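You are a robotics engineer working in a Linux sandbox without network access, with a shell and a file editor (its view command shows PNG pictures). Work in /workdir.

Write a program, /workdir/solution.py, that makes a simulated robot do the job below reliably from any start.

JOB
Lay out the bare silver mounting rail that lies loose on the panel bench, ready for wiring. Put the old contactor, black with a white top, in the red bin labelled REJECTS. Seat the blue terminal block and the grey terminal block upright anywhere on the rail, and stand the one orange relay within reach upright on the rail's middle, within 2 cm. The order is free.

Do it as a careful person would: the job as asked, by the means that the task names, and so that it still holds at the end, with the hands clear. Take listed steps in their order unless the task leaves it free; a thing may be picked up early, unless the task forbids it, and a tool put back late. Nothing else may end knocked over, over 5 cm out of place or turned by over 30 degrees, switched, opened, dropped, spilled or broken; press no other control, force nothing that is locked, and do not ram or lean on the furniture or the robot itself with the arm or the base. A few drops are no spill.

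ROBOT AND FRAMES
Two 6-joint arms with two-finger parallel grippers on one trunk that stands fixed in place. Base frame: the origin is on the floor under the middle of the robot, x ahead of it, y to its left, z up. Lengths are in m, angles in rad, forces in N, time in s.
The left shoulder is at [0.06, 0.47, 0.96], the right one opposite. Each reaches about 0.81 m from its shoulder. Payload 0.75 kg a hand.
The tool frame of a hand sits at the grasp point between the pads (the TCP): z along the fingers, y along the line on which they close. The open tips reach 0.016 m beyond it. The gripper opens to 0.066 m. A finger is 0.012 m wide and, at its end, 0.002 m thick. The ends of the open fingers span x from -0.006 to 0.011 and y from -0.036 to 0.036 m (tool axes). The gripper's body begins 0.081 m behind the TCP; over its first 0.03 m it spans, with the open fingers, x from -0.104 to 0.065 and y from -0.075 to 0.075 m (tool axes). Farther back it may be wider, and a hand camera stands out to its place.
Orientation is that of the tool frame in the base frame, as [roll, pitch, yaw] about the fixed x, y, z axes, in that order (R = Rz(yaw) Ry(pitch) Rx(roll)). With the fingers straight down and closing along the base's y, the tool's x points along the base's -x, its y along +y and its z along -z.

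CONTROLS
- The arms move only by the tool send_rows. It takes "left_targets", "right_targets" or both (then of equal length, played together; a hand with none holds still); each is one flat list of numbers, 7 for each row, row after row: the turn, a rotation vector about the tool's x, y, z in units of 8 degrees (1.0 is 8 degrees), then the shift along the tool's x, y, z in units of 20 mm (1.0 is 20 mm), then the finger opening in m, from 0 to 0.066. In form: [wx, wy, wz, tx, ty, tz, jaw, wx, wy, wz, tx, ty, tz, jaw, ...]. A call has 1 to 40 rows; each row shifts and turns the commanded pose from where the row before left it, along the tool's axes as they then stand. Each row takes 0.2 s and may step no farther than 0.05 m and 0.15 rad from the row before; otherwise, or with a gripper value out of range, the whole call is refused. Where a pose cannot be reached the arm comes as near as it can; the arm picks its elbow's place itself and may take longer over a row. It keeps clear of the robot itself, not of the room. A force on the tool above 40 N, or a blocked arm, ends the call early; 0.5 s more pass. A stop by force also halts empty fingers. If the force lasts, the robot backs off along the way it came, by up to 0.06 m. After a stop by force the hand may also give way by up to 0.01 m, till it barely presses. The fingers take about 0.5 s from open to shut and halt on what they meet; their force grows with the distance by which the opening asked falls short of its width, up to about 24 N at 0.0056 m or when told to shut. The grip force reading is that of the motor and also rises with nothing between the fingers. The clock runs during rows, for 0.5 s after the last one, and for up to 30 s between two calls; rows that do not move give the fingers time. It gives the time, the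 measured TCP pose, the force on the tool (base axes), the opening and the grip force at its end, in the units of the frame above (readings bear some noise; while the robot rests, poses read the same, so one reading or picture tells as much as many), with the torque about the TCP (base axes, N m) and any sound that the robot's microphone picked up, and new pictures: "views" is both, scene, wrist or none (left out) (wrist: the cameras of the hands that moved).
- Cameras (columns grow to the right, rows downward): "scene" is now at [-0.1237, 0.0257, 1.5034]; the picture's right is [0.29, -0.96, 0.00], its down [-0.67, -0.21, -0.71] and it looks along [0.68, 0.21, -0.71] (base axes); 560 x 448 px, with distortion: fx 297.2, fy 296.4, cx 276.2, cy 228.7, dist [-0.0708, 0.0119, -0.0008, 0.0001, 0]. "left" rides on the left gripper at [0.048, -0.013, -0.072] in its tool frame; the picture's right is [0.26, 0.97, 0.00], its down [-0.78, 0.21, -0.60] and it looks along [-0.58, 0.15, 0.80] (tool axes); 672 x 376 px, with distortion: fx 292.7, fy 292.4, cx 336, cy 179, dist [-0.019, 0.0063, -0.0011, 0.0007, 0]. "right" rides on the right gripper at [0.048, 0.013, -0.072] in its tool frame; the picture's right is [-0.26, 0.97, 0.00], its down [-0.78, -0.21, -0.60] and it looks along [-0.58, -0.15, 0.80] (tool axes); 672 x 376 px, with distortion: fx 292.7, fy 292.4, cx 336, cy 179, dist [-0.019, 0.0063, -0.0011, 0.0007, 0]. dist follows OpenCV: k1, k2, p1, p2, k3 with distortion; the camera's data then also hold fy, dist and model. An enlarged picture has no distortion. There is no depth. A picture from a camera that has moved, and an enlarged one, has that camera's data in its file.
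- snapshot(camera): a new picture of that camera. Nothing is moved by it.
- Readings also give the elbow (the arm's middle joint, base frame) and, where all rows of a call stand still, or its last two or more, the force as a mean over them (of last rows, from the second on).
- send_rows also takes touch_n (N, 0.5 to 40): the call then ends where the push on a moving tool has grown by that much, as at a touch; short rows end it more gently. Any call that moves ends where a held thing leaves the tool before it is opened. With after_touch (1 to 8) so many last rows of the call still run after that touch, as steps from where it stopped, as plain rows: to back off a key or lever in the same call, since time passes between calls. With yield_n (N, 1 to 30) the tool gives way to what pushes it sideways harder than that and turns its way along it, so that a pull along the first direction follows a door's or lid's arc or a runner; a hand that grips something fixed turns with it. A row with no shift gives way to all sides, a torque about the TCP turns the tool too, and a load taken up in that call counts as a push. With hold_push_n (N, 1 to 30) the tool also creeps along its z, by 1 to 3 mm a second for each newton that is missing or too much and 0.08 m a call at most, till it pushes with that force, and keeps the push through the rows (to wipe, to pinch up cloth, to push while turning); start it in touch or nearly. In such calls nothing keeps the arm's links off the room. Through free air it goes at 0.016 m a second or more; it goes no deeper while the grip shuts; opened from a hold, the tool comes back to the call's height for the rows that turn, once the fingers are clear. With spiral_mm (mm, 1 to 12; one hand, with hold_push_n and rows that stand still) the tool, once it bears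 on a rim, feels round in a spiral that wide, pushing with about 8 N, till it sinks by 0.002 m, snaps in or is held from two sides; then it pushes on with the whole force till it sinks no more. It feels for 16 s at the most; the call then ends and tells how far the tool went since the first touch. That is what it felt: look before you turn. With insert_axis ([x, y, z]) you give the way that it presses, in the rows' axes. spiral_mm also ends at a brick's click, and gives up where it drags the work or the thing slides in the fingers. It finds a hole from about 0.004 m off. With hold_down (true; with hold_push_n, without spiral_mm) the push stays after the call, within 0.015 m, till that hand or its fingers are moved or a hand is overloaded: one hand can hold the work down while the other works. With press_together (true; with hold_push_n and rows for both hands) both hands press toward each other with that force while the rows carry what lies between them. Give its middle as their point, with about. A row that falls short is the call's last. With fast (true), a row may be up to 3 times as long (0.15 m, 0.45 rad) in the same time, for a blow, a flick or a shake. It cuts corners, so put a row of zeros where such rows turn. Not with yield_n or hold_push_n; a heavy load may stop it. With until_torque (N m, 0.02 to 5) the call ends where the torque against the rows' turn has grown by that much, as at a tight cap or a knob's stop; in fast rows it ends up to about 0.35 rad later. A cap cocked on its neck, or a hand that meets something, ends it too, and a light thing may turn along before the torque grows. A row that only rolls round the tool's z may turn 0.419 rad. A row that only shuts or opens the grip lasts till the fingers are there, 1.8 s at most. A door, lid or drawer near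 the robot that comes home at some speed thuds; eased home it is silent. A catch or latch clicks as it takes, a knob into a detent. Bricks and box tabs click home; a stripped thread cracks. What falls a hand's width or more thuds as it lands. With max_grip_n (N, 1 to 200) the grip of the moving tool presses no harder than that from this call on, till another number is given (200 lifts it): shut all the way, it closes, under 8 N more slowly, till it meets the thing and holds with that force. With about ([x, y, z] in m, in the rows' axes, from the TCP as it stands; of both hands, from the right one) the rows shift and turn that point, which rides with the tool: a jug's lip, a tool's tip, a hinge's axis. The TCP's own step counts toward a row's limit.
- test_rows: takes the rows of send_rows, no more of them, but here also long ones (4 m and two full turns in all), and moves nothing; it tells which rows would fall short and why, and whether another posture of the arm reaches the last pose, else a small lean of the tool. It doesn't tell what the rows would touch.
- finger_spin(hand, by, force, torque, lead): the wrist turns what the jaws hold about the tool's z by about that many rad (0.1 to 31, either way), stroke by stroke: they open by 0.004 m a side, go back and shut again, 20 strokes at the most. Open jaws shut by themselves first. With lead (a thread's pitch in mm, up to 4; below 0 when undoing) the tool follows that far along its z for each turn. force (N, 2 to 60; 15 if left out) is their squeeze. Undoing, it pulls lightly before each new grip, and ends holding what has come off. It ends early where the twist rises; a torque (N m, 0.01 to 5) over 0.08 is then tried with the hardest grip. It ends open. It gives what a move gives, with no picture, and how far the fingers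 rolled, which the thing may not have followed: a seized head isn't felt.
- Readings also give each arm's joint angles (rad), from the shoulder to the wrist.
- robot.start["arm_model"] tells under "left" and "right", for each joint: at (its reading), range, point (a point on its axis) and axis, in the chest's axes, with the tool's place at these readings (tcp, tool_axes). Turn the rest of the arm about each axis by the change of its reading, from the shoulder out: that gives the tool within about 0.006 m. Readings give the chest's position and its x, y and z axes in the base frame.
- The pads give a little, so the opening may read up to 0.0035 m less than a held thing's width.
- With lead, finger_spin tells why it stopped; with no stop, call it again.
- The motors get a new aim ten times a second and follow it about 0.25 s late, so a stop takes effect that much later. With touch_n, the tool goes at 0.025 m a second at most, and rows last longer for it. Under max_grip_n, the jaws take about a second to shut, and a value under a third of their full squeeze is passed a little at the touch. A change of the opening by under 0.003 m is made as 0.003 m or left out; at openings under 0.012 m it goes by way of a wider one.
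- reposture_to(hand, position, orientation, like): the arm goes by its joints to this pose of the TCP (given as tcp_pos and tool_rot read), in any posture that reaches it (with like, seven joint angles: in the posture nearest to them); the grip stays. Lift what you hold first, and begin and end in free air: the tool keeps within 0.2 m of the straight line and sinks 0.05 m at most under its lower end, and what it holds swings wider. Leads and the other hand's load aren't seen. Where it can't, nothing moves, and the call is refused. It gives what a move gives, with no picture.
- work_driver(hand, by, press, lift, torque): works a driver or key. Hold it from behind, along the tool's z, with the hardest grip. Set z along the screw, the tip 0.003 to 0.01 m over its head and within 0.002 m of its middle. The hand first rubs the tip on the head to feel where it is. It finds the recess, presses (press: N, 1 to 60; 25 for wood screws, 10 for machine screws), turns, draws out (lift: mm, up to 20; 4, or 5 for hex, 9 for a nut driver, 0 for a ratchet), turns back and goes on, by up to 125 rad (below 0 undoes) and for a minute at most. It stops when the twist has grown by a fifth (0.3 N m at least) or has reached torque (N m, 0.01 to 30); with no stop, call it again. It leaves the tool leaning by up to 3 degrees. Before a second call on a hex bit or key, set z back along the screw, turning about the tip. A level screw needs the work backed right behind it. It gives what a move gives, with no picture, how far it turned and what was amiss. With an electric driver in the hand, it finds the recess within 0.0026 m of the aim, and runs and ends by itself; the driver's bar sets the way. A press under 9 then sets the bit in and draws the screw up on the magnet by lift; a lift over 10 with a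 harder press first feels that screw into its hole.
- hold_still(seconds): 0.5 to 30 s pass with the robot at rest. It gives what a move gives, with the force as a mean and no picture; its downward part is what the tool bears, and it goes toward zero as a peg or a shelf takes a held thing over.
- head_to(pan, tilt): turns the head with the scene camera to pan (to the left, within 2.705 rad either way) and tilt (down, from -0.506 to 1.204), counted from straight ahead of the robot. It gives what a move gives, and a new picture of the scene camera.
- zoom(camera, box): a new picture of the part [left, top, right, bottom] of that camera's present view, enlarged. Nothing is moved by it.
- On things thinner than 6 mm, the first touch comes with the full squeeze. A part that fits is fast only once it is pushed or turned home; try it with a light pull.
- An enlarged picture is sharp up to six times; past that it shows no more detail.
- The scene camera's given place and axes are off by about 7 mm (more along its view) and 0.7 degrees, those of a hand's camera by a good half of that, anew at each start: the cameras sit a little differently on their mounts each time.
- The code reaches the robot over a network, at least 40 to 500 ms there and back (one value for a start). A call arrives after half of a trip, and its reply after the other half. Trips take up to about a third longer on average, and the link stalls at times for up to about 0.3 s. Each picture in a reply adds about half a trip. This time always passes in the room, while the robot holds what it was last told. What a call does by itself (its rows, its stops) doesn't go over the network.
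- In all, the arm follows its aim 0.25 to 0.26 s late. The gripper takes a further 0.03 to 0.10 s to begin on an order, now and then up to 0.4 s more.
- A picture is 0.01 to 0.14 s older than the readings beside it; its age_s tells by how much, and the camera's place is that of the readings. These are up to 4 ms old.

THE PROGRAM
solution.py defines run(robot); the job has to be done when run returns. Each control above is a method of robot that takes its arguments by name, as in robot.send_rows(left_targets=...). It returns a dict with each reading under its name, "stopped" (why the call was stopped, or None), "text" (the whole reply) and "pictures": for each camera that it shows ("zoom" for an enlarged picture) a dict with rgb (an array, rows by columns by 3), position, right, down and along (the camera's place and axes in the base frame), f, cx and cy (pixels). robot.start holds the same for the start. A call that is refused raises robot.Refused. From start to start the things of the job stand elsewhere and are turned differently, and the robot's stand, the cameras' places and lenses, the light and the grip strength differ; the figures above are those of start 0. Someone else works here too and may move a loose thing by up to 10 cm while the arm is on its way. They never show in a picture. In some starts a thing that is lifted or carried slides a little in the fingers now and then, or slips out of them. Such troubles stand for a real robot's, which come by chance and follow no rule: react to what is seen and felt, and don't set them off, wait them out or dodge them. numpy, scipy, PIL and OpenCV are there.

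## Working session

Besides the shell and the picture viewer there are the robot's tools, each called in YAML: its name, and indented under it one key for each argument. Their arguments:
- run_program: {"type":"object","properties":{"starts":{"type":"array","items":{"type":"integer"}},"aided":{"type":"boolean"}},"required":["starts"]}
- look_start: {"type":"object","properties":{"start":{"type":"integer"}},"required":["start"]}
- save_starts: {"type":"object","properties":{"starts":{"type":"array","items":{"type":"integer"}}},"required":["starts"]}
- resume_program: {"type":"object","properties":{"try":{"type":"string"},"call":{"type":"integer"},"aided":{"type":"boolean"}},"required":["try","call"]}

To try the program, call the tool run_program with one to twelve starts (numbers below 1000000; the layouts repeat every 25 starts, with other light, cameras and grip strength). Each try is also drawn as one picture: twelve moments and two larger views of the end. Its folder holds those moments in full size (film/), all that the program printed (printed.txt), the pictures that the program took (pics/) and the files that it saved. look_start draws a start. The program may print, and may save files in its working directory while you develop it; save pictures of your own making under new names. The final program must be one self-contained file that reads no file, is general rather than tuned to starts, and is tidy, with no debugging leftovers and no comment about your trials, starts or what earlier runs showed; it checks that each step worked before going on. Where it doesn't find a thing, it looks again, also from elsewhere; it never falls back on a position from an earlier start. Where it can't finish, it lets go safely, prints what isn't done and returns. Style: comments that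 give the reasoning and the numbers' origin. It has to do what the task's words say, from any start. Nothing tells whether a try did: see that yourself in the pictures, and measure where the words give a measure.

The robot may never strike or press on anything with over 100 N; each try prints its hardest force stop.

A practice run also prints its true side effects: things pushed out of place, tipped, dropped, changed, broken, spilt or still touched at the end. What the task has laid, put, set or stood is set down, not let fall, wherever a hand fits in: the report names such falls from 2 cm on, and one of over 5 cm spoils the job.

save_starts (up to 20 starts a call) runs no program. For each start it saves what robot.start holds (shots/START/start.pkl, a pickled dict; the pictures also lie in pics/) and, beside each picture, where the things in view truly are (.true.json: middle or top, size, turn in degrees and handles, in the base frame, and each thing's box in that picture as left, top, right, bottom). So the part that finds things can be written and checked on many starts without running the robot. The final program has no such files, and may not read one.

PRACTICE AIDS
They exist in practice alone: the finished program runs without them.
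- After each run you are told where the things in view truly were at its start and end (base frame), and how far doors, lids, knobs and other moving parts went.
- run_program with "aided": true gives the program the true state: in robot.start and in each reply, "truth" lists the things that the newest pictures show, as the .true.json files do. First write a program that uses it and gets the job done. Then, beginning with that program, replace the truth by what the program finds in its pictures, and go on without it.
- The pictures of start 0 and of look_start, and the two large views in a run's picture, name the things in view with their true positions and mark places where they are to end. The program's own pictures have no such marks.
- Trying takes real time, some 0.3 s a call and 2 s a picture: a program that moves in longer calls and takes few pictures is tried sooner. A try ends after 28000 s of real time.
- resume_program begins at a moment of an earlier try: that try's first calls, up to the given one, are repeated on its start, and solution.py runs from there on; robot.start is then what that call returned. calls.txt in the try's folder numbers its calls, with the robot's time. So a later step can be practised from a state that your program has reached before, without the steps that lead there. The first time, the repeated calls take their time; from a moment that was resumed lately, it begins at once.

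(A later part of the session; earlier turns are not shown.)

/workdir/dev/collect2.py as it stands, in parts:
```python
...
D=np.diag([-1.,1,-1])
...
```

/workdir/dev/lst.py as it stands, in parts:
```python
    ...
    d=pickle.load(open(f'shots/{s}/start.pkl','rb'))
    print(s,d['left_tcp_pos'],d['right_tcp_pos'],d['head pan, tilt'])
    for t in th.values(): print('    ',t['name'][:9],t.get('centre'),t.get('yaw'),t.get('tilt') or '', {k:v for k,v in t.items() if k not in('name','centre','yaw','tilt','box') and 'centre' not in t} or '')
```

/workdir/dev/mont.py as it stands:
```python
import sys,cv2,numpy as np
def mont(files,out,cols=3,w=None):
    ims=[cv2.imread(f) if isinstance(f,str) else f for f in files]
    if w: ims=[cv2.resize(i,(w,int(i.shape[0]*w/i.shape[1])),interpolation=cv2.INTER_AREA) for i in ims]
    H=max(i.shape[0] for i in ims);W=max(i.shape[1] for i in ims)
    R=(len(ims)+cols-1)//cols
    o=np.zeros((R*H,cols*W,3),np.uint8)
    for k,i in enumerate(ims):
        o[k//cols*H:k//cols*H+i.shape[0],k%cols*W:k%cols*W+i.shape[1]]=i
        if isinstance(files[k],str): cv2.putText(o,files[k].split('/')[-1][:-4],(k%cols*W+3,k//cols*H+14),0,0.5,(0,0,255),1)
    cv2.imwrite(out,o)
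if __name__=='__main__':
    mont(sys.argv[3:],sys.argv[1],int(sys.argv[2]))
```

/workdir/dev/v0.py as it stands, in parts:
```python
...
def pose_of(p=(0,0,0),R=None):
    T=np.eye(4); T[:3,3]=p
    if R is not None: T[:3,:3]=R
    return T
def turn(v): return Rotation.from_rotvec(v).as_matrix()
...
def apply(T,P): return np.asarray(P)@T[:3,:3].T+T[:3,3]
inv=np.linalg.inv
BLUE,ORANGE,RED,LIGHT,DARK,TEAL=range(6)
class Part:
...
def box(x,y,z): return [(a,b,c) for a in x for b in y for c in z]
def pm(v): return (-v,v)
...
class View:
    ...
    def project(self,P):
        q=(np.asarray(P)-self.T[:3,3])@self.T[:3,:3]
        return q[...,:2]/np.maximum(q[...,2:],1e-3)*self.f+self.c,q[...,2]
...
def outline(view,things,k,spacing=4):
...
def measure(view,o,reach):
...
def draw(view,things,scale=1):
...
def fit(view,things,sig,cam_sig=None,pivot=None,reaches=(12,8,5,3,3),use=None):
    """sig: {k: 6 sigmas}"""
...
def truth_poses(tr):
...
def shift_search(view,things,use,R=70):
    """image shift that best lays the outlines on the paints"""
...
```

```bash
cd /workdir; cat > dev/dims.py <<'E'
import sys,pickle,glob; sys.path.insert(0,'dev')
from v0 import *
from mont import mont
np.set_printoptions(precision=4,suppress=True,linewidth=150)
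DIM=dict(bl=.0275,bt=.008,bh=.027,bw=.015,bH=.042,
  rb=.018,rby=.018,rbc=.001,rbh=.006,rx=.016,ry=.016,rc=.002,rh=.049,rtx=.0135,rty=.0125,rH=.054,
  cx=.0225,cy=.0375,cc=.001,ch=.052,wx=.022,wy=.022,wc=.0015,wh=.0765,wH=.078,
  L=.1,web=.0135,fl=.0175,H=.0075,
  nx=.07,nb=.077,nf=.075,nl=.090,nlz=.035,nt=.06,nH=.07,hx=.055,hy=.089,hz=.058,hH=.068)
def octa(x,y,c,z): return [(a*(x-i),b*(y-c+i),z) for a in(1,-1) for b in(1,-1) for i in(0,c)]
def corners(D):
    class d: pass
    [setattr(d,k,v) for k,v in D.items()]
    blk=lambda c:[(box(pm(d.bl),pm(d.bt),(0,d.bh))+box(pm(d.bw),pm(d.bt),(d.bH,)),c)]
    side=[(d.nb,0),(d.nb,d.nH),(-d.nt,d.nH),(-d.nl,d.nlz),(-d.nf,0)]
    return dict(blue=blk(BLUE),grey=blk(LIGHT),
      relay=[(octa(d.rb,d.rby,d.rbc,0)+octa(d.rb,d.rby,d.rbc,d.rbh),DARK),(octa(d.rx,d.ry,d.rc,d.rbh)+octa(d.rx,d.ry,d.rc,d.rh)+octa(d.rtx,d.rty,d.rc,d.rH),ORANGE)],
      contactor=[(octa(d.cx,d.cy,d.cc,0)+octa(d.cx,d.cy,d.cc,d.ch),DARK),(octa(d.wx,d.wy,d.wc,d.ch)+octa(d.wx,d.wy,d.wc,d.wH),LIGHT)],
      rail=[(box(pm(d.L),pm(d.web),(0,.001)),LIGHT)]+[(box(pm(d.L),(s*(d.web-.001),s*y),(z,d.H)),LIGHT) for s in(1,-1) for y,z in((d.web,0),(d.fl,d.H-.001))],
      bin=[([(s*x,y,z) for x in(d.nx-.003,d.nx) for y,z in side],RED) for s in(1,-1)]+[
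        (box(pm(d.nx),(d.nb-.003,d.nb),(0,d.nH)),RED),(box(pm(d.nx),(-d.nf,d.nb),(0,.003)),RED),
        ([(x,y+e,z) for x in pm(d.nx) for y,z in side[3:] for e in(0,.003)],RED),(box(pm(d.hx),(d.nb,d.hy),(d.hz,d.hH)),RED)])
del DIM['wh']
def fingers(j):
    return [Part([(x,s*(j/2+y),z) for xs,ys,z in((pm(.010),(-.004,.007),.021),((-.03,.038),(-.004,.04),-.055)) for x in xs for y in ys],DARK,False) for s in(1,-1)]
def mk(D): return {n:[Part(*p) for p in ps] for n,ps in corners(D).items()}
if __name__=='__main__':
  SH=mk(DIM)
  runs=[]
  for run in sorted(glob.glob('runs/006*'))[:11]:
    st,log=pickle.load(open(f'{run}/log.pkl','rb'))
    tp=truth_poses([r for t,h,c,r in log if t=='head'][0]['truth']); names=list(tp)
    th=[(SH[n],T) for n,T in tp.items()]; views=[]
    for t,h,c,r in log:
        if t in('tight','relay','contactor','rejects bin'):
            v=View(r['pictures']['zoom']); ex=lambda v:[]; M=None;j=0
        elif t=='view':
            v=View(r['pictures'][h]); Tt=pose_of(r[h+'_tcp_pos'],Rotation.from_euler('xyz',r[h+'_tool_rot']).as_matrix()); M=inv(Tt)@v.T; j=r[h+'_width']
        else: continue
        ex=[(fingers(j),v.T@inv(M))] if M is not None else []
        s=shift_search(v,th+ex,range(len(th)))
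        v.T[:3,:3]=v.T[:3,:3]@turn([s[1]/v.f[0],-s[0]/v.f[0],0])
        for reaches in((20,14),(10,6),(4,3,3)):
            ex=[(fingers(j),v.T@inv(M))] if M is not None else []
            fit(v,th+ex,{},[.02]*3+[.1]*3 if M is not None else [.007]*3+[.012]*3,reaches=reaches)
        v.ex=ex; v.hand=M is not None; v.paint=[p.astype(np.float16) for p in v.paint]; v.rgb=v.rgb.astype(np.float16)
        views.append(v)
    runs.append((tp,dict(tp),views))
  keys=list(DIM); D0=dict(DIM)
  for it in range(5):
    SH=mk(DIM); C=corners(DIM); dC=[corners({**DIM,k:DIM[k]+1e-4}) for k in keys]
    Hd=np.eye(len(keys))/.003**2; gd=np.array([D0[k]-DIM[k] for k in keys])/.003**2; back=[];ims=[];rs=[]
    for tp0,tp,views in runs:
        names=list(tp); nk=len(keys); N=nk+3*len(names)+6*len(views)
        H=np.zeros((N,N));g=np.zeros(N)
        for i,n in enumerate(names):
            j=nk+3*i; S=np.array([.0003,.0003,.005])/3; H[j:j+3,j:j+3]+=np.diag(1/S**2)
            d=np.r_[(tp0[n]-tp[n])[:2,3],Rotation.from_matrix(tp0[n][:3,:3]@tp[n][:3,:3].T).as_rotvec()[2]]; g[j:j+3]+=d/S**2
        for iv,v in enumerate(views):
            v.paint=[p.astype(np.float32) for p in v.paint]; v.rgb=v.rgb.astype(np.float32)
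            th=[(SH[n],tp[n]) for n in names]+v.ex; jc=nk+3*len(names)+6*iv
            H[jc:jc+6,jc:jc+6]+=np.diag(1/np.array([.007]*3+[.02]*3)**2)
            if it==4: ims.append(draw(v,th))
            for i,n in enumerate(names):
                o=outline(v,th,i)
                if o is None: continue
                t,ok=measure(v,o,6 if it<2 else 3)
                if not ok.any(): continue
                T=tp[n];X=apply(T,o['P'][ok]);nn=o['n'][ok];r=t[ok];uv,z=v.project(X);I=o['I'][ok]
                G=np.column_stack([nn*v.f,-(nn*(uv-v.c)).sum(1)])/z[:,None]@v.T[:3,:3].T
                J=np.zeros((len(r),N)); j=nk+3*i
                J[:,j:j+2]=G[:,:2];J[:,j+2]=np.cross(X-T[:3,3],G)[:,2]
                J[:,jc:jc+3]=-G;J[:,jc+3:jc+6]=-np.cross(X-v.T[:3,3],G)
                Gl=G@T[:3,:3]
                for ip,ie in {(int(a),int(b)) for a,b,_ in I}:
                    m=(I[:,0]==ip)&(I[:,1]==ie); part=SH[n][ip]
                    ia,ib=[np.argmin(np.abs(part.corners-e).sum(1)) for e in part.edges[ie]]
                    dd=np.array([(np.array(c[n][ip][0])-part.corners)[[ia,ib]] for c in dC])/1e-4
                    s=I[m,2][:,None]
                    J[np.ix_(m,np.arange(nk))]=(1-s)*(Gl[m]@dd[:,0].T)+s*(Gl[m]@dd[:,1].T)
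                w=1/(1+(r/(1.5 if it<2 else 0.6))**2); rs.append((n,v.hand,r))
                H+=J.T@(J*w[:,None]);g+=J.T@(w*r)
            v.paint=[p.astype(np.float16) for p in v.paint]; v.rgb=v.rgb.astype(np.float16)
        A=np.linalg.inv(H[nk:,nk:]); B=H[:nk,nk:]
        Hd+=H[:nk,:nk]-B@A@B.T; gd+=g[:nk]-B@A@g[nk:]; back.append((A,B,g[nk:]))
    dx=np.linalg.solve(Hd,gd)
    for k,d in zip(keys,dx): DIM[k]+=d
    for (tp0,tp,views),(A,B,g) in zip(runs,back):
        x=A@(g-B.T@dx)
        for i,n in enumerate(tp): tp[n]=pose_of(tp[n][:3,3]+[*x[3*i:3*i+2],0],turn([0,0,x[3*i+2]])@tp[n][:3,:3])
        for iv,v in enumerate(views):
            d=x[3*len(tp)+6*iv:][:6]; v.T=pose_of(v.T[:3,3]+d[:3],turn(d[3:])@v.T[:3,:3])
  print({k:round(v*1e3,2) for k,v in DIM.items()})
  for n in SH:
    for hd in(0,1):
        r=np.concatenate([r for a,h,r in rs if a==n and h==hd]); print(n,hd,len(r),'med %.2f mad %.2f'%(np.median(r),np.median(abs(r))))
  mont(ims[1:9]+ims[-4:],'dev/a.png',3,560)
E
python3 dev/dims.py
```

```text
{'bl': np.float64(27.97), 'bt': np.float64(8.04), 'bh': np.float64(27.64), 'bw': np.float64(15.91), 'bH': np.float64(43.71), 'rb': np.float64(17.54), 'rby': np.float64(17.52), 'rbc': np.float64(0.53), 'rbh': np.float64(10.6), 'rx': np.float64(17.46), 'ry': np.float64(17.45), 'rc': np.float64(3.08), 'rh': np.float64(51.92), 'rtx': np.float64(15.12), 'rty': np.float64(15.16), 'rH': np.float64(54.15), 'cx': np.float64(22.18), 'cy': np.float64(36.98), 'cc': np.float64(0.56), 'ch': np.float64(50.37), 'wx': np.float64(22.28), 'wy': np.float64(20.73), 'wc': np.float64(0.72), 'wH': np.float64(78.48), 'L': np.float64(99.65), 'web': np.float64(12.75), 'fl': np.float64(17.45), 'H': np.float64(7.17), 'nx': np.float64(72.55), 'nb': np.float64(80.31), 'nf': np.float64(80.25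), 'nl': np.float64(87.87), 'nlz': np.float64(30.95), 'nt': np.float64(61.64), 'nH': np.float64(69.08), 'hx': np.float64(59.62), 'hy': np.float64(90.51), 'hz': np.float64(58.0), 'hH': np.float64(68.52)}
blue 0 584 med 0.06 mad 0.15
blue 1 874 med -0.02 mad 0.17
grey 0 989 med 0.00 mad 0.16
grey 1 1065 med 0.04 mad 0.16
relay 0 2421 med 0.05 mad 0.18
relay 1 1789 med -0.01 mad 0.15
contactor 0 4227 med -0.06 mad 0.17
contactor 1 2731 med 0.02 mad 0.18
rail 0 2669 med -0.06 mad 0.11
rail 1 2688 med 0.02 mad 0.16
bin 0 3401 med -0.00 mad 0.12
bin 1 1054 med -0.03 mad 0.21
```

View /workdir/dev/a.png

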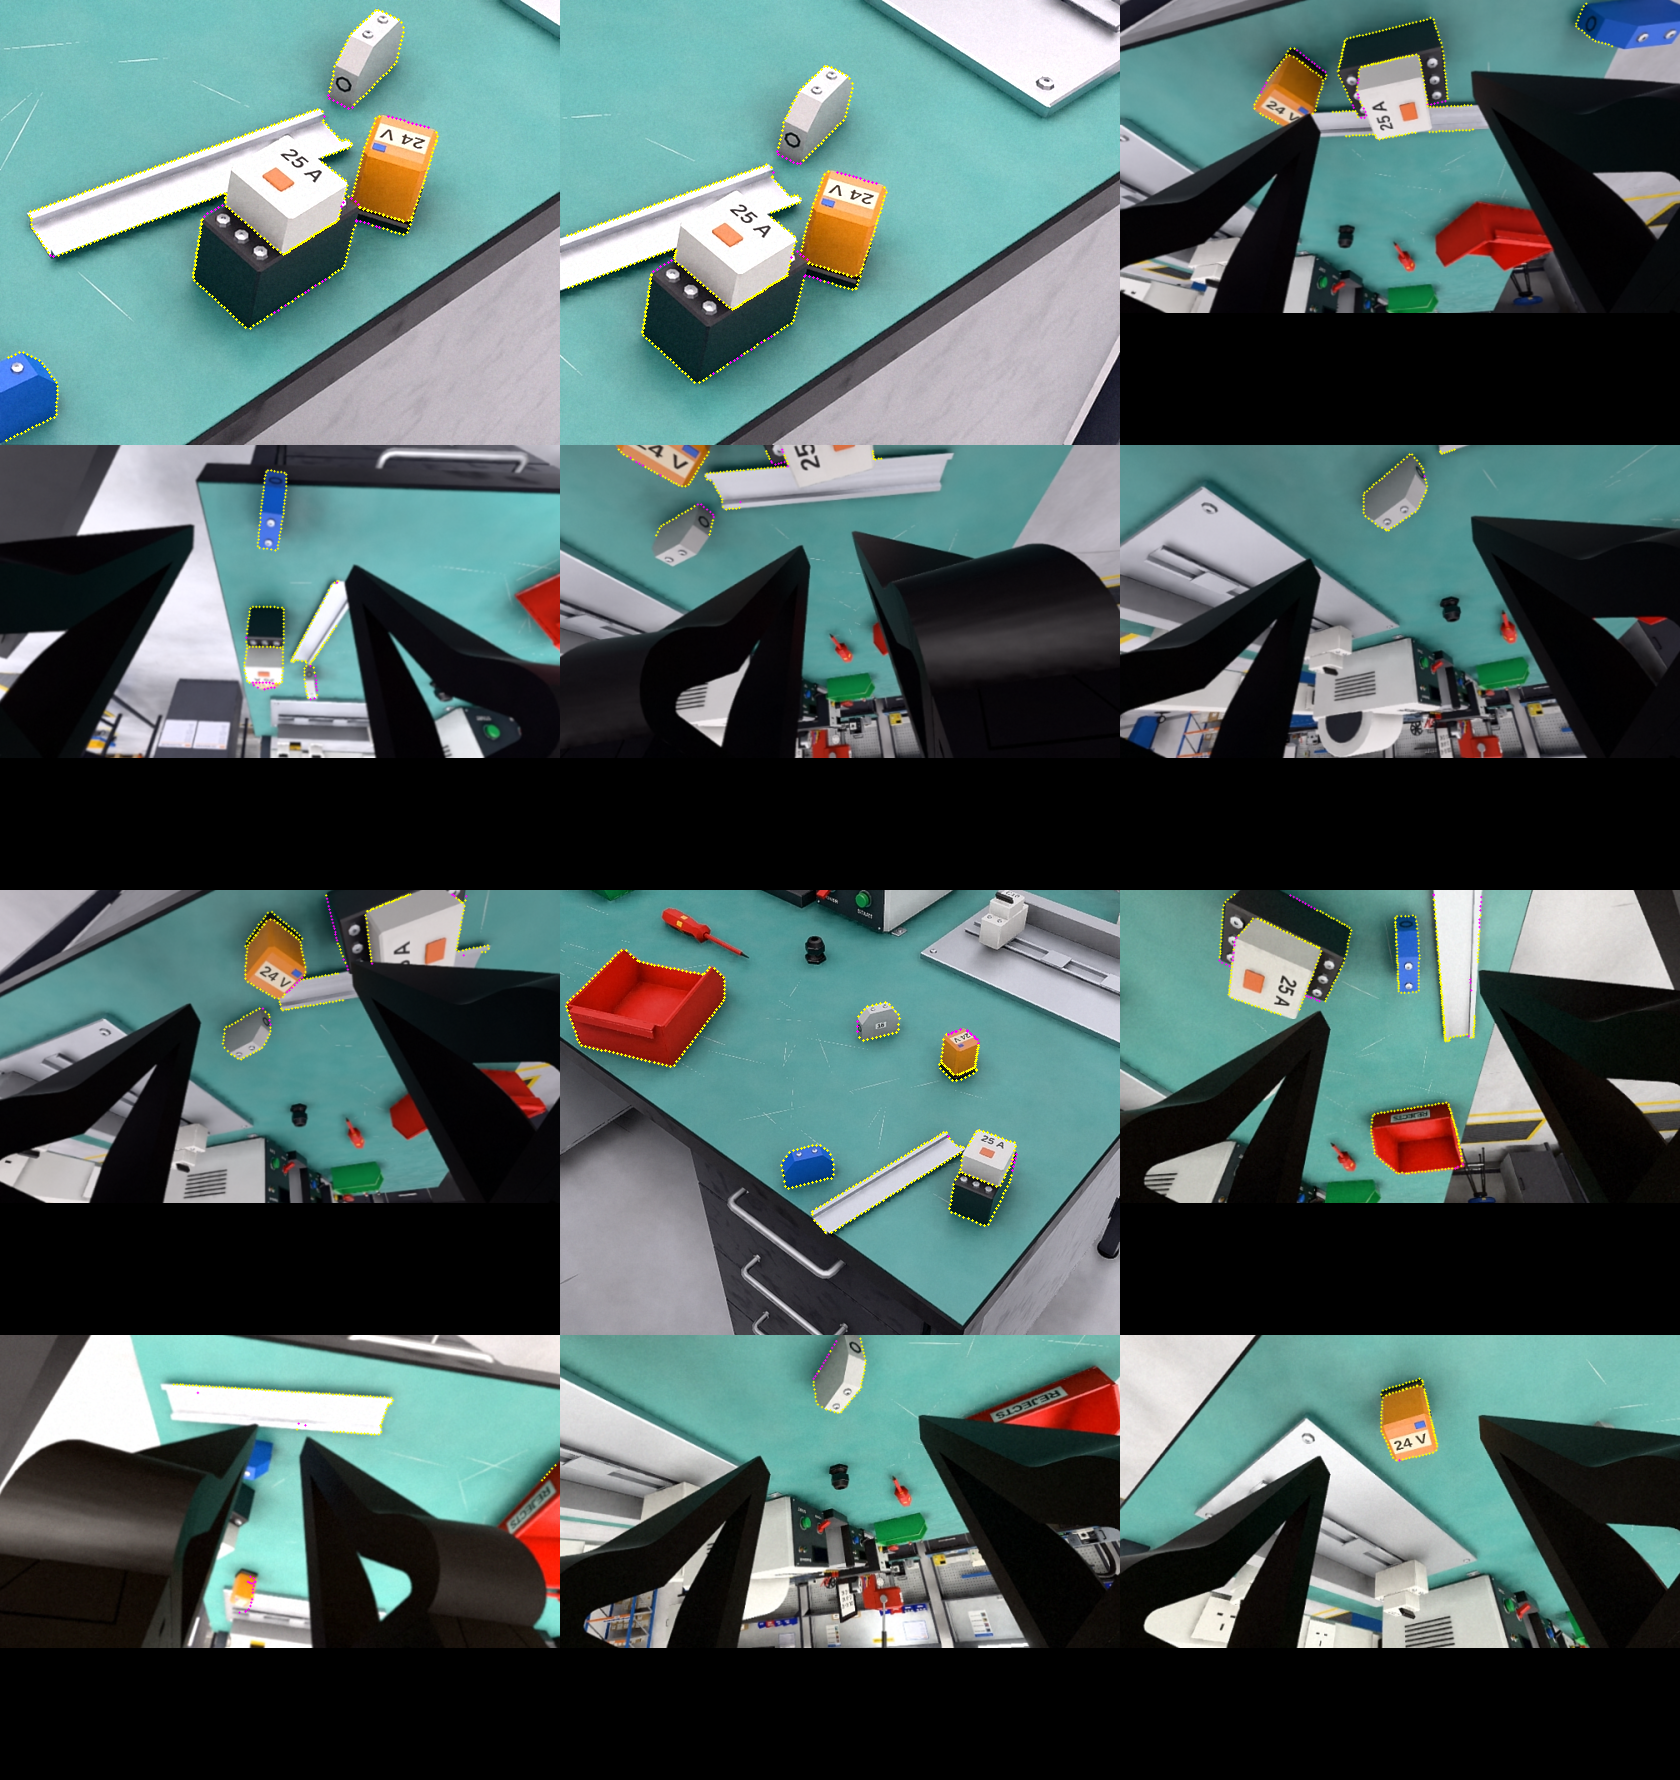

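```bash
cd /workdir; cat > dev/fing.py <<'E'
import sys,pickle,glob; sys.path.insert(0,'dev')
from v0 import *
from mont import mont
from scipy.optimize import least_squares
np.set_printoptions(precision=2,suppress=True,linewidth=150)
F0=np.array([-.004,.006,.016,.002,-.016,.018,.013]) # xa xb zt t0 xc xd t1
ZS=-0.015
def cor(F,j,s): return np.array([(x,s*(j/2+y),z) for xs,ys,z in((F[:2],(0,F[3]),F[2]),(F[4:6],(0,F[6]),ZS)) for x in xs for y in ys])
def fing(F,j):
    return [Part(cor(F,j,s),DARK) for s in(1,-1)]+[Part([(x,s*(j/2+y),z) for xs,ys,z in(((F[4]-.003,F[5]+.003),(-.001,F[6]+.003),ZS+.002),((-.03,.04),(-.001,.035),-.055)) for x in xs for y in ys],DARK,False) for s in(1,-1)]
V=[]
for run in sorted(glob.glob('runs/006*'))+sorted(glob.glob('runs/005*')):
    st,log=pickle.load(open(f'{run}/log.pkl','rb'))
    for t,h,c,r in log:
        if t=='finger' and r[h+'_width']>0.01:
            v=View(r['pictures'][h]); Tt=pose_of(r[h+'_tcp_pos'],Rotation.from_euler('xyz',r[h+'_tool_rot']).as_matrix()); v.T=inv(Tt)@v.T; v.T0=v.T.copy(); v.j=r[h+'_width']; v.key=(run,h)
            V.append(v)
keys=sorted({v.key for v in V}); F=F0.copy(); X=np.zeros((len(keys),6))
for v in V:
    fit(v,[(fing(F,v.j),np.eye(4))],{},[.004]*3+[.001]*3,reaches=(30,20,10,6))
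    X[keys.index(v.key),:3]=(v.T-v.T0)[:3,3]
def setT(v,X):
    d=X[keys.index(v.key)]; v.T=pose_of(v.T0[:3,3]+d[:3],turn(d[3:])@v.T0[:3,:3])
for reach in(12,8,5,3,3):
    obs=[]
    for v in V:
        setT(v,X); ps=fing(F,v.j); o=outline(v,[(ps,np.eye(4))],0); t,ok=measure(v,o,reach); I=o['I'][ok]
        idx=np.array([[np.argmin(np.abs(ps[int(a)].corners-e).sum(1)) for e in ps[int(a)].edges[int(b)]] for a,b,_ in I])
        obs.append((I[:,0].astype(int),idx,I[:,2:],o['n'][ok],(o['uv']+t[:,None]*o['n'])[ok]))
    def res(x):
        F=x[:7]*1e-3;X=x[7:].reshape(-1,6)*1e-3; out=[(F[2:3]-.016)/.0002,(F-F0)/.01,(X/([.0025]*3+[.004]*3)).ravel()]
        for v,(ip,idx,s,n,m) in zip(V,obs):
            setT(v,X); C=np.array([cor(F,v.j,1),cor(F,v.j,-1)])
            P=C[ip,idx[:,0]]*(1-s)+C[ip,idx[:,1]]*s
            r=((v.project(P)[0]-m)*n).sum(1); out.append(0.5*r/(1+(r/(reach/3))**2)**.25)
        return np.concatenate(out)
    so=least_squares(res,np.r_[F,X.ravel()]*1e3,max_nfev=8); F=so.x[:7]*1e-3;X=so.x[7:].reshape(-1,6)*1e-3
    print(F*1e3,np.median(abs(so.fun))*2)
print(X.mean(0)*1e3,X.std(0)*1e3)
for v in V: setT(v,X); print(v.key[1][0],v.T0[:3,3]*1e3,end='') if V.index(v)<6 else 0
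mont([draw(v,[(fing(F,v.j),np.eye(4))]) for v in [V[0],V[3],V[-1],V[-5]]],'dev/a.png',2,560)
# hand outline in the scene pictures
st,log=pickle.load(open('runs/005_start7/log.pkl','rb')); ims=[]
BOX=[box((-.02,.022),pm(.105),(-.105,-.078)),box((-.125,-.075),pm(.025),(-.145,-.095)),box((-.08,.025),pm(.03),(-.2,-.10)),box((.042,.066),(-.025,-.001),(-.092,-.068))]
for i,(t,h,c,r) in enumerate(log):
    if t=='gripper':
        r0=log[i-1][3]; Tt=pose_of(r0['left_tcp_pos'],Rotation.from_euler('xyz',r0['left_tool_rot']).as_matrix())
        v=View(r['pictures']['zoom']); v.T[:3,:3]=v.T[:3,:3]@turn([-20/1930,24/1930,0]); im=np.clip(v.raw[:,:,::-1].astype(float)**.6*9.2,0,255).astype(np.uint8).copy()
        for p in [Part(b,DARK) for b in BOX]+fing(F,.066):
            for a,b in (p.edges or Part(p.corners,DARK).edges):
                uv=v.project(apply(Tt,[a,b]))[0].round().astype(int); cv2.line(im,tuple(map(int,uv[0])),tuple(map(int,uv[1])),(0,255,255),1)
        ims.append(im)
mont(ims,'dev/b.png',3)
E
python3 dev/fing.py
```

```text
[-0.32  8.72 16.14 -1.61 -4.57 15.18 11.17] 0.5092366481019687
[ 0.13  9.59 15.78 -0.62 -6.49 16.39 12.05] 0.3782154111156586Traceback (most recent call last):
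  File "/workdir/dev/fing.py", line 27, in <module>
    setT(v,X); ps=fing(F,v.j); o=outline(v,[(ps,np.eye(4))],0); t,ok=measure(v,o,reach); I=o['I'][ok]
                                                                     ~~~~~~~^^^^^^^^^^^
  File "/workdir/dev/v0.py", line 104, in measure
    at=o['uv'][:,None]+ts[None,:,None]*o['n'][:,None]
       ~^^^^^^
TypeError: 'NoneType' object is not subscriptable
```

View /workdir/dev/a.png

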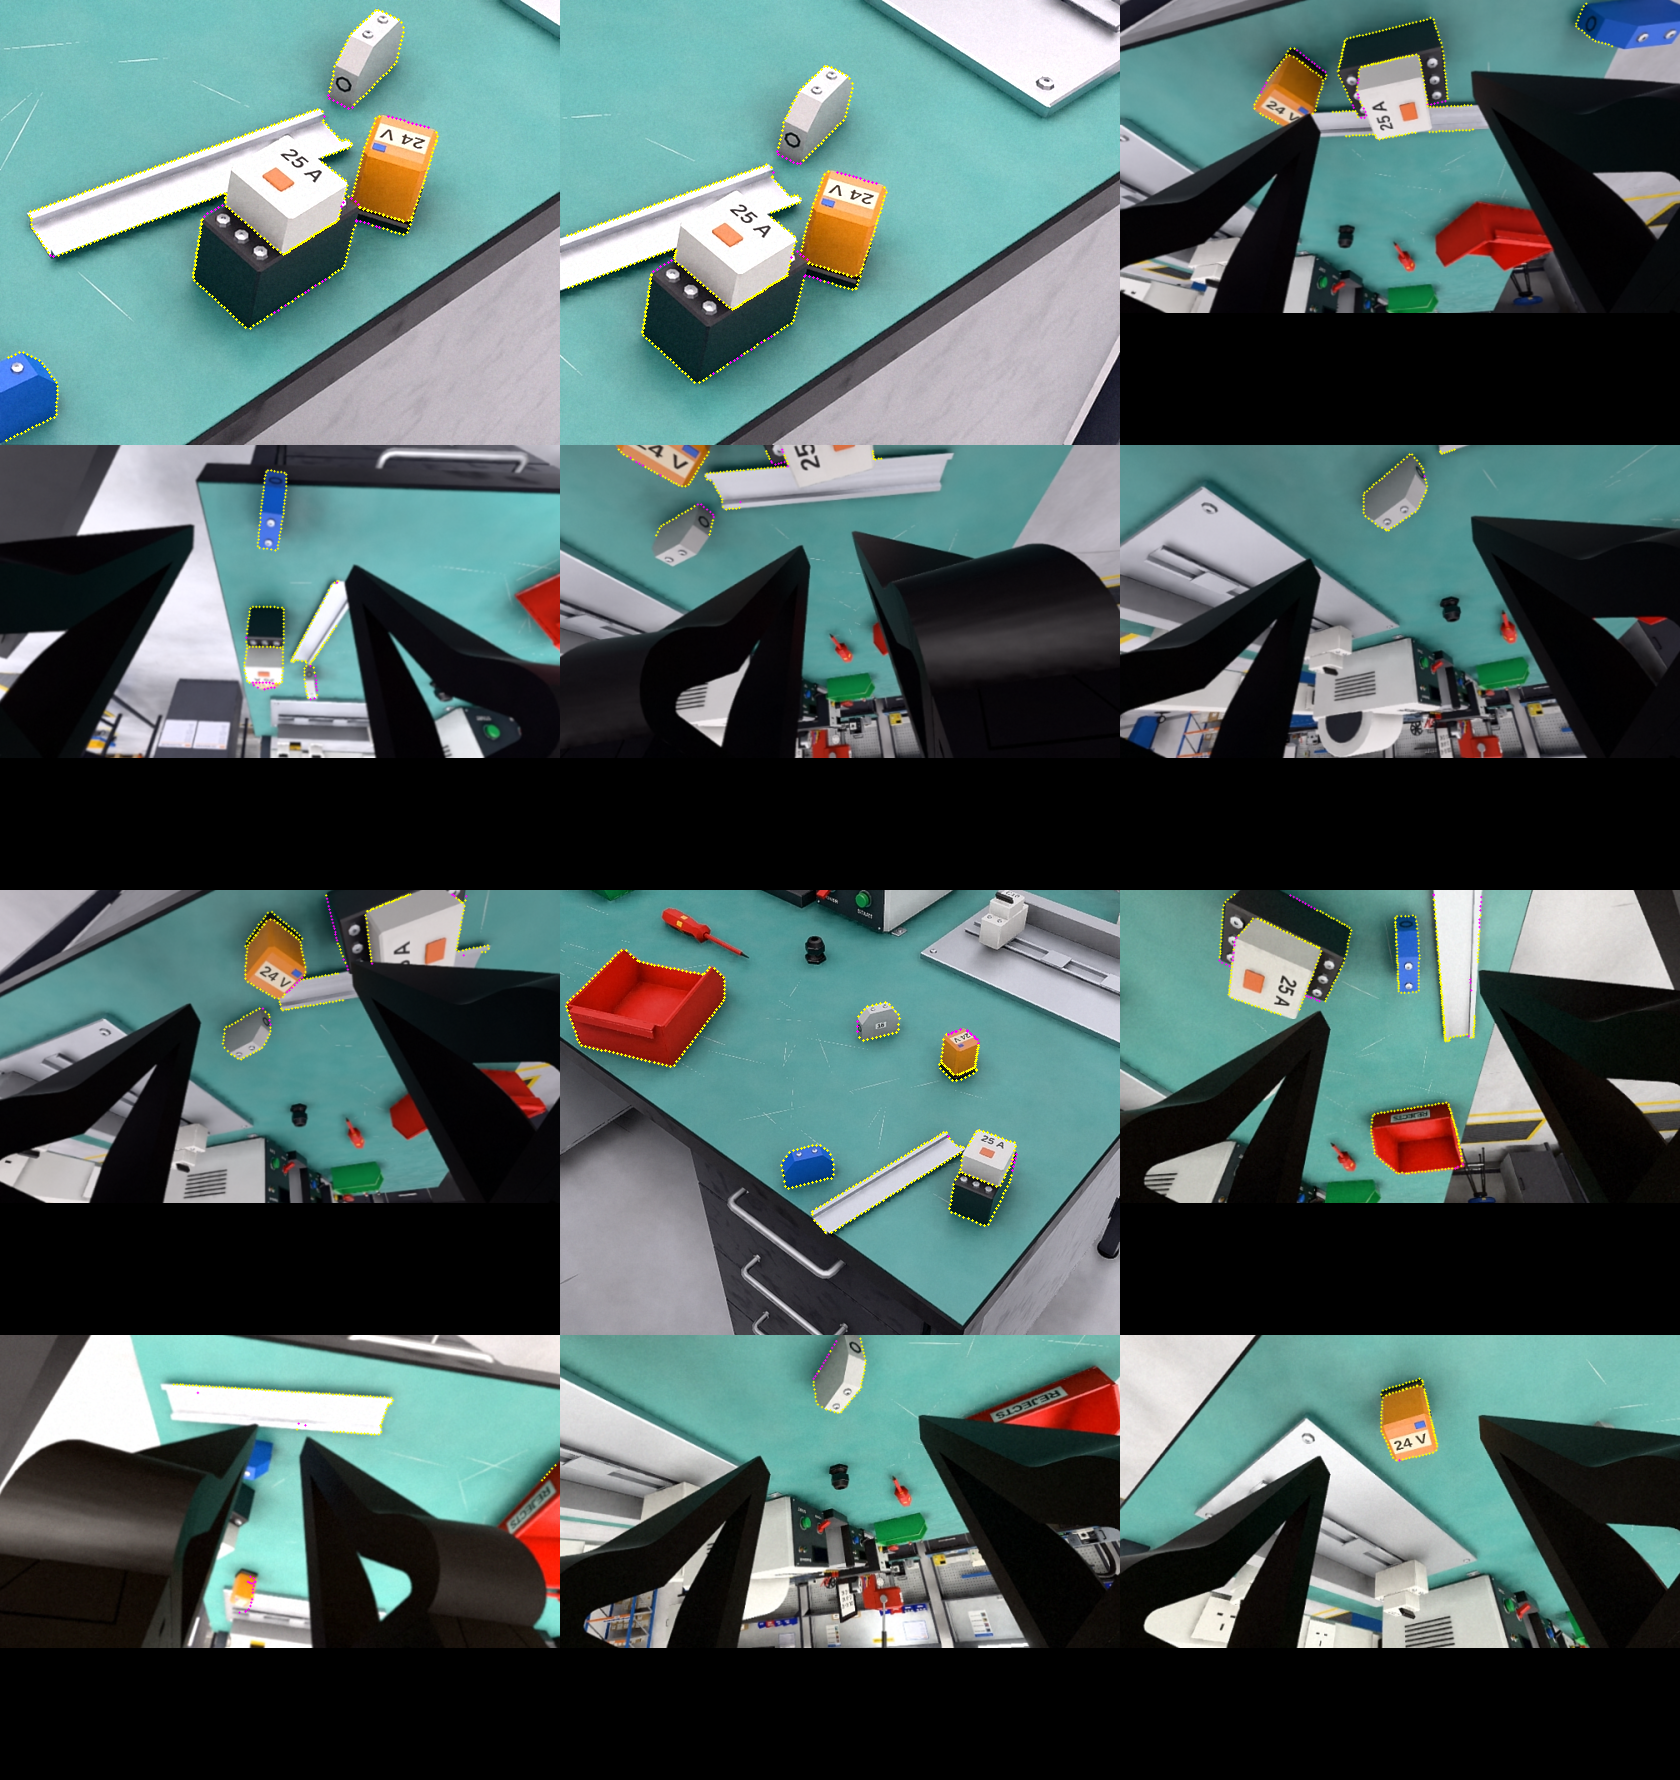

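View /workdir/dev/b.png

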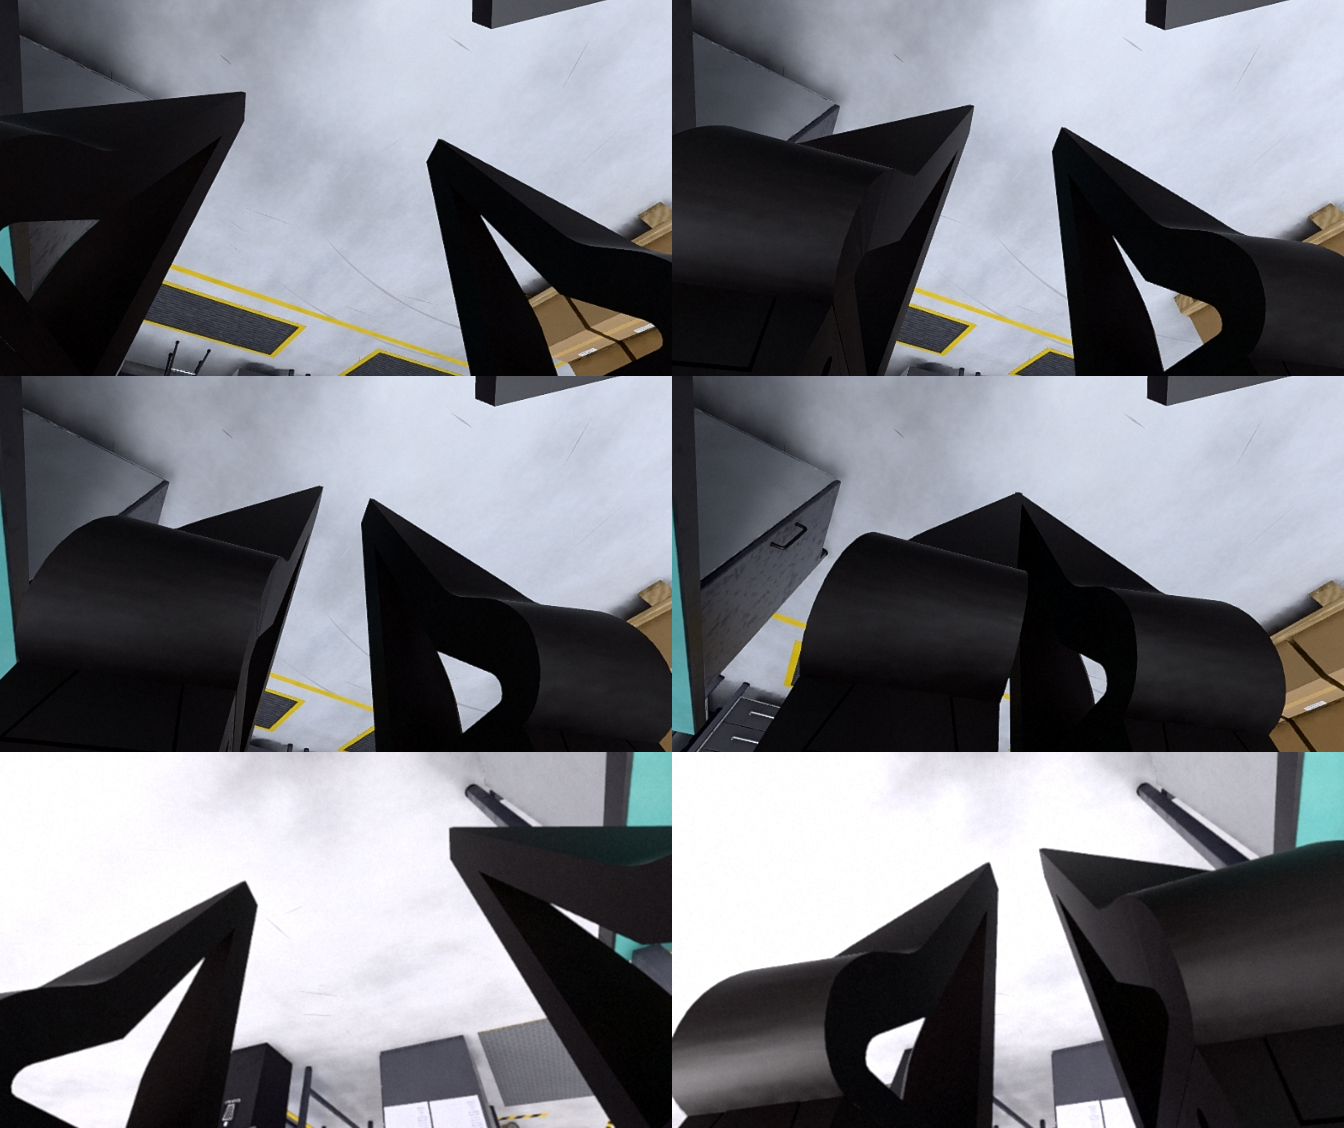

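```bash
cd /workdir; python3 - <<'E'
s=open('dev/fing.py').read()
s=s.replace("F0=np.array([-.004,.006,.016,.002,-.016,.018,.013])","F0=np.array([0.0,.009,.016,.001,-.008,.017,.012])")
s=s.replace("((F[4]-.003,F[5]+.003),(-.001,F[6]+.003),ZS+.002),((-.03,.04),(-.001,.035),-.055)","((F[4],F[5]),(0,F[6]),ZS),((-.022,.03),(0,.03),-.055)")
s=s.replace("out=[(F[2:3]-.016)/.0002,","out=[(F[2:3]-.016)/.0002,(F[3:4]-.001)/.00005,")
s=s.replace("o=outline(v,[(ps,np.eye(4))],0); t,ok","o=outline(v,[(ps,np.eye(4))],0); assert o is not None,(v.key,v.j,X[keys.index(v.key)]); t,ok")
s=s.replace("mont(ims,'dev/b.png',3)","mont([i[:400,100:460] for i in ims],'dev/b.png',5,300)")
open('dev/fing.py','w').write(s)
E
rm dev/a.png dev/b.png; python3 dev/fing.py
```

```text
[-0.56  9.37 16.14  1.01 -5.67 15.57 14.78] 0.47263514081935964
[-0.66  9.32 16.11  0.99 -6.01 16.09 12.81] 0.35931057991892634
[-0.67  9.3  16.1   0.99 -6.06 16.03 12.94] 0.3408096371060032
[-0.61  9.32 16.1   1.   -6.23 15.95 13.27] 0.30992806984237176
[-0.6   9.32 16.1   1.   -6.25 15.95 13.3 ] 0.30917498039156444
[-0.    0.62 -0.58 -0.58 -0.07  0.17] [4.18 2.85 3.36 2.95 1.14 3.42]
l [ 48.51 -13.08 -72.5 ]r [ 48.11  12.   -72.07]l [ 48.09 -11.71 -72.07]r [ 48.91  13.4  -71.78]l [ 47.92 -13.35 -72.13]r [ 47.42  12.89 -71.63]
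```

View /workdir/dev/a.png

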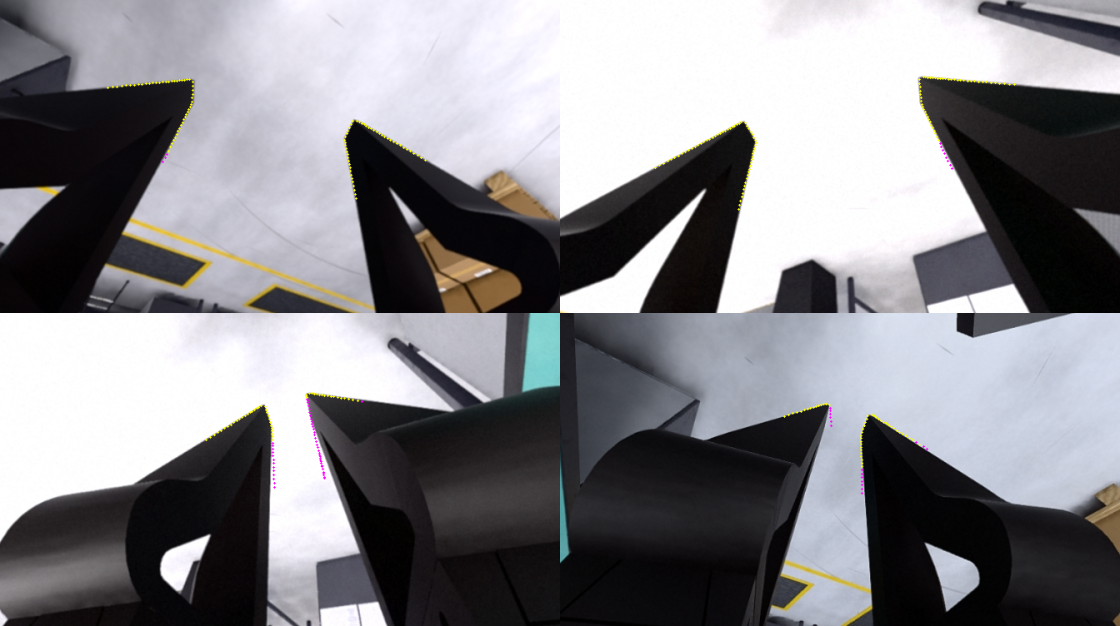

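View /workdir/dev/b.png

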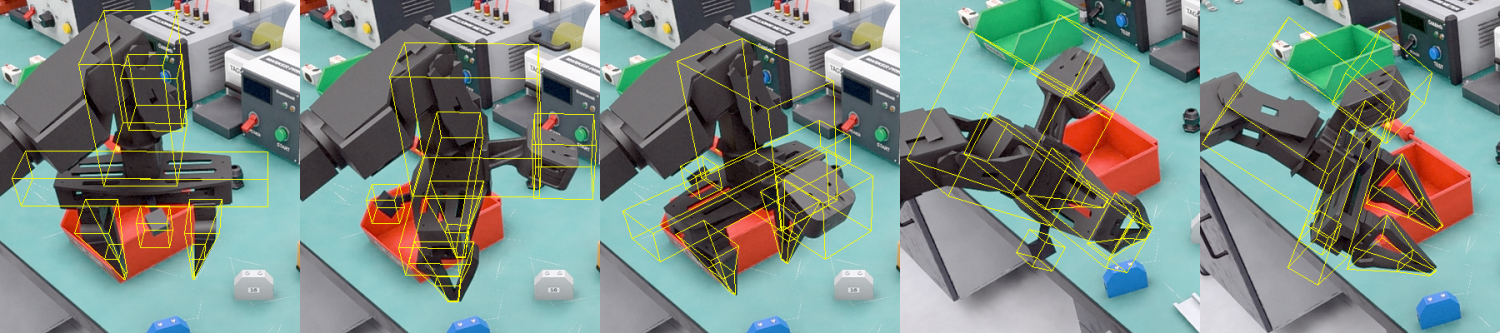

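```bash
cd /workdir; python3 - <<'E'
s=open('dev/fing.py').read()
s=s.replace("F0=np.array([0.0,.009,.016,.001,-.008,.017,.012])","F0=np.array([-.0006,.0093,.016,.001,-.0062,.016,.013,0,0.0005])")
s=s.replace("((F[:2],(0,F[3]),F[2]),(F[4:6],(0,F[6]),ZS))","((F[:2],(F[7],F[7]+F[3]),F[2]),(F[4:6],(F[8],F[6]),ZS))")
s=s.replace("((F[4],F[5]),(0,F[6]),ZS),((-.022,.03),(0,.03),-.055)","((F[4],F[5]),(F[8],F[6]),ZS),((-.014,.026),(F[8]*2.3,.03),-.055)")
s=s.replace("x[:7]","x[:9]").replace("x[7:]","x[9:]").replace("[.0025]*3","[.0035]*3")
s=s.replace("if t=='finger' and r[h+'_width']>0.01:","if (t=='finger' and r[h+'_width']>0.01) or (t=='view' and r[h+'_width']<0.03):")
s=s.replace("""    fit(v,[(fing(F,v.j),np.eye(4))],{},[.004]*3+[.001]*3,reaches=(30,20,10,6))
""","""    if v.j<.06: continue
    fit(v,[(fing(F,v.j),np.eye(4))],{},[.004]*3+[.001]*3,reaches=(30,20,10,6))
""")
s=s[:s.index("for v in V: setT(v,X); print")]+"""
print((X[:,:3]*1e3).round(1).T)
for v in V: setT(v,X)
mont([draw(v,[(fing(F,v.j),np.eye(4))])[40:260,150:520] for v in [V[0],V[3],V[2],V[-1],V[-5],V[-2]]],'dev/a.png',3)
"""
open('dev/fing.py','w').write(s)
E
python3 dev/fing.py
```

```text
[ -0.58   9.37  16.07   1.03 -10.23  15.27  15.62  -0.12   2.2 ] 0.3777886742116553
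[ -0.92   9.13  16.11   1.02 -11.98  15.11  15.55   0.06   3.08] 0.42354827473588175
[ -0.89   9.16  16.11   1.01 -12.03  15.19  15.35   0.04   3.09] 0.3828659942249022
[ -0.91   9.14  16.11   1.01 -12.01  15.23  15.15   0.03   3.06] 0.32353181435269546
[ -0.92   9.14  16.12   1.01 -12.    15.21  15.18   0.03   3.06] 0.3242169714502282
[ 0.03  0.51 -1.16 -0.5  -0.1  -0.42] [4.26 2.94 3.48 2.15 0.89 3.94]
[[ -2.  -11.   -0.   -4.9   2.   -1.2  -2.3  -3.7   3.9  10.   -0.4  -1.7   3.3  -0.2  -1.6  -2.9  -1.1  -7.7   7.3   0.8   1.1   2.1  -0.1  -0.1
    0.7   1.4   8.5   0.7]
 [  1.3  -1.6  -1.4  -5.6   2.7   2.5  -3.    1.6   1.9   1.9   1.   -1.    1.4   4.6   3.4   2.2  -2.3  -2.4  -7.3   0.9  -2.6   4.    4.1  -0.6
    0.9  -0.2   4.6   3.1]
 [  1.6   8.   -1.7   0.2  -1.1  -4.6  -3.3   6.5  -5.4  -1.8  -1.1  -3.9  -3.7  -2.   -4.2   4.9   0.5   3.8  -6.5  -4.2   1.   -0.3  -1.1  -3.1
   -4.2  -2.4  -0.8  -3.4]]
```

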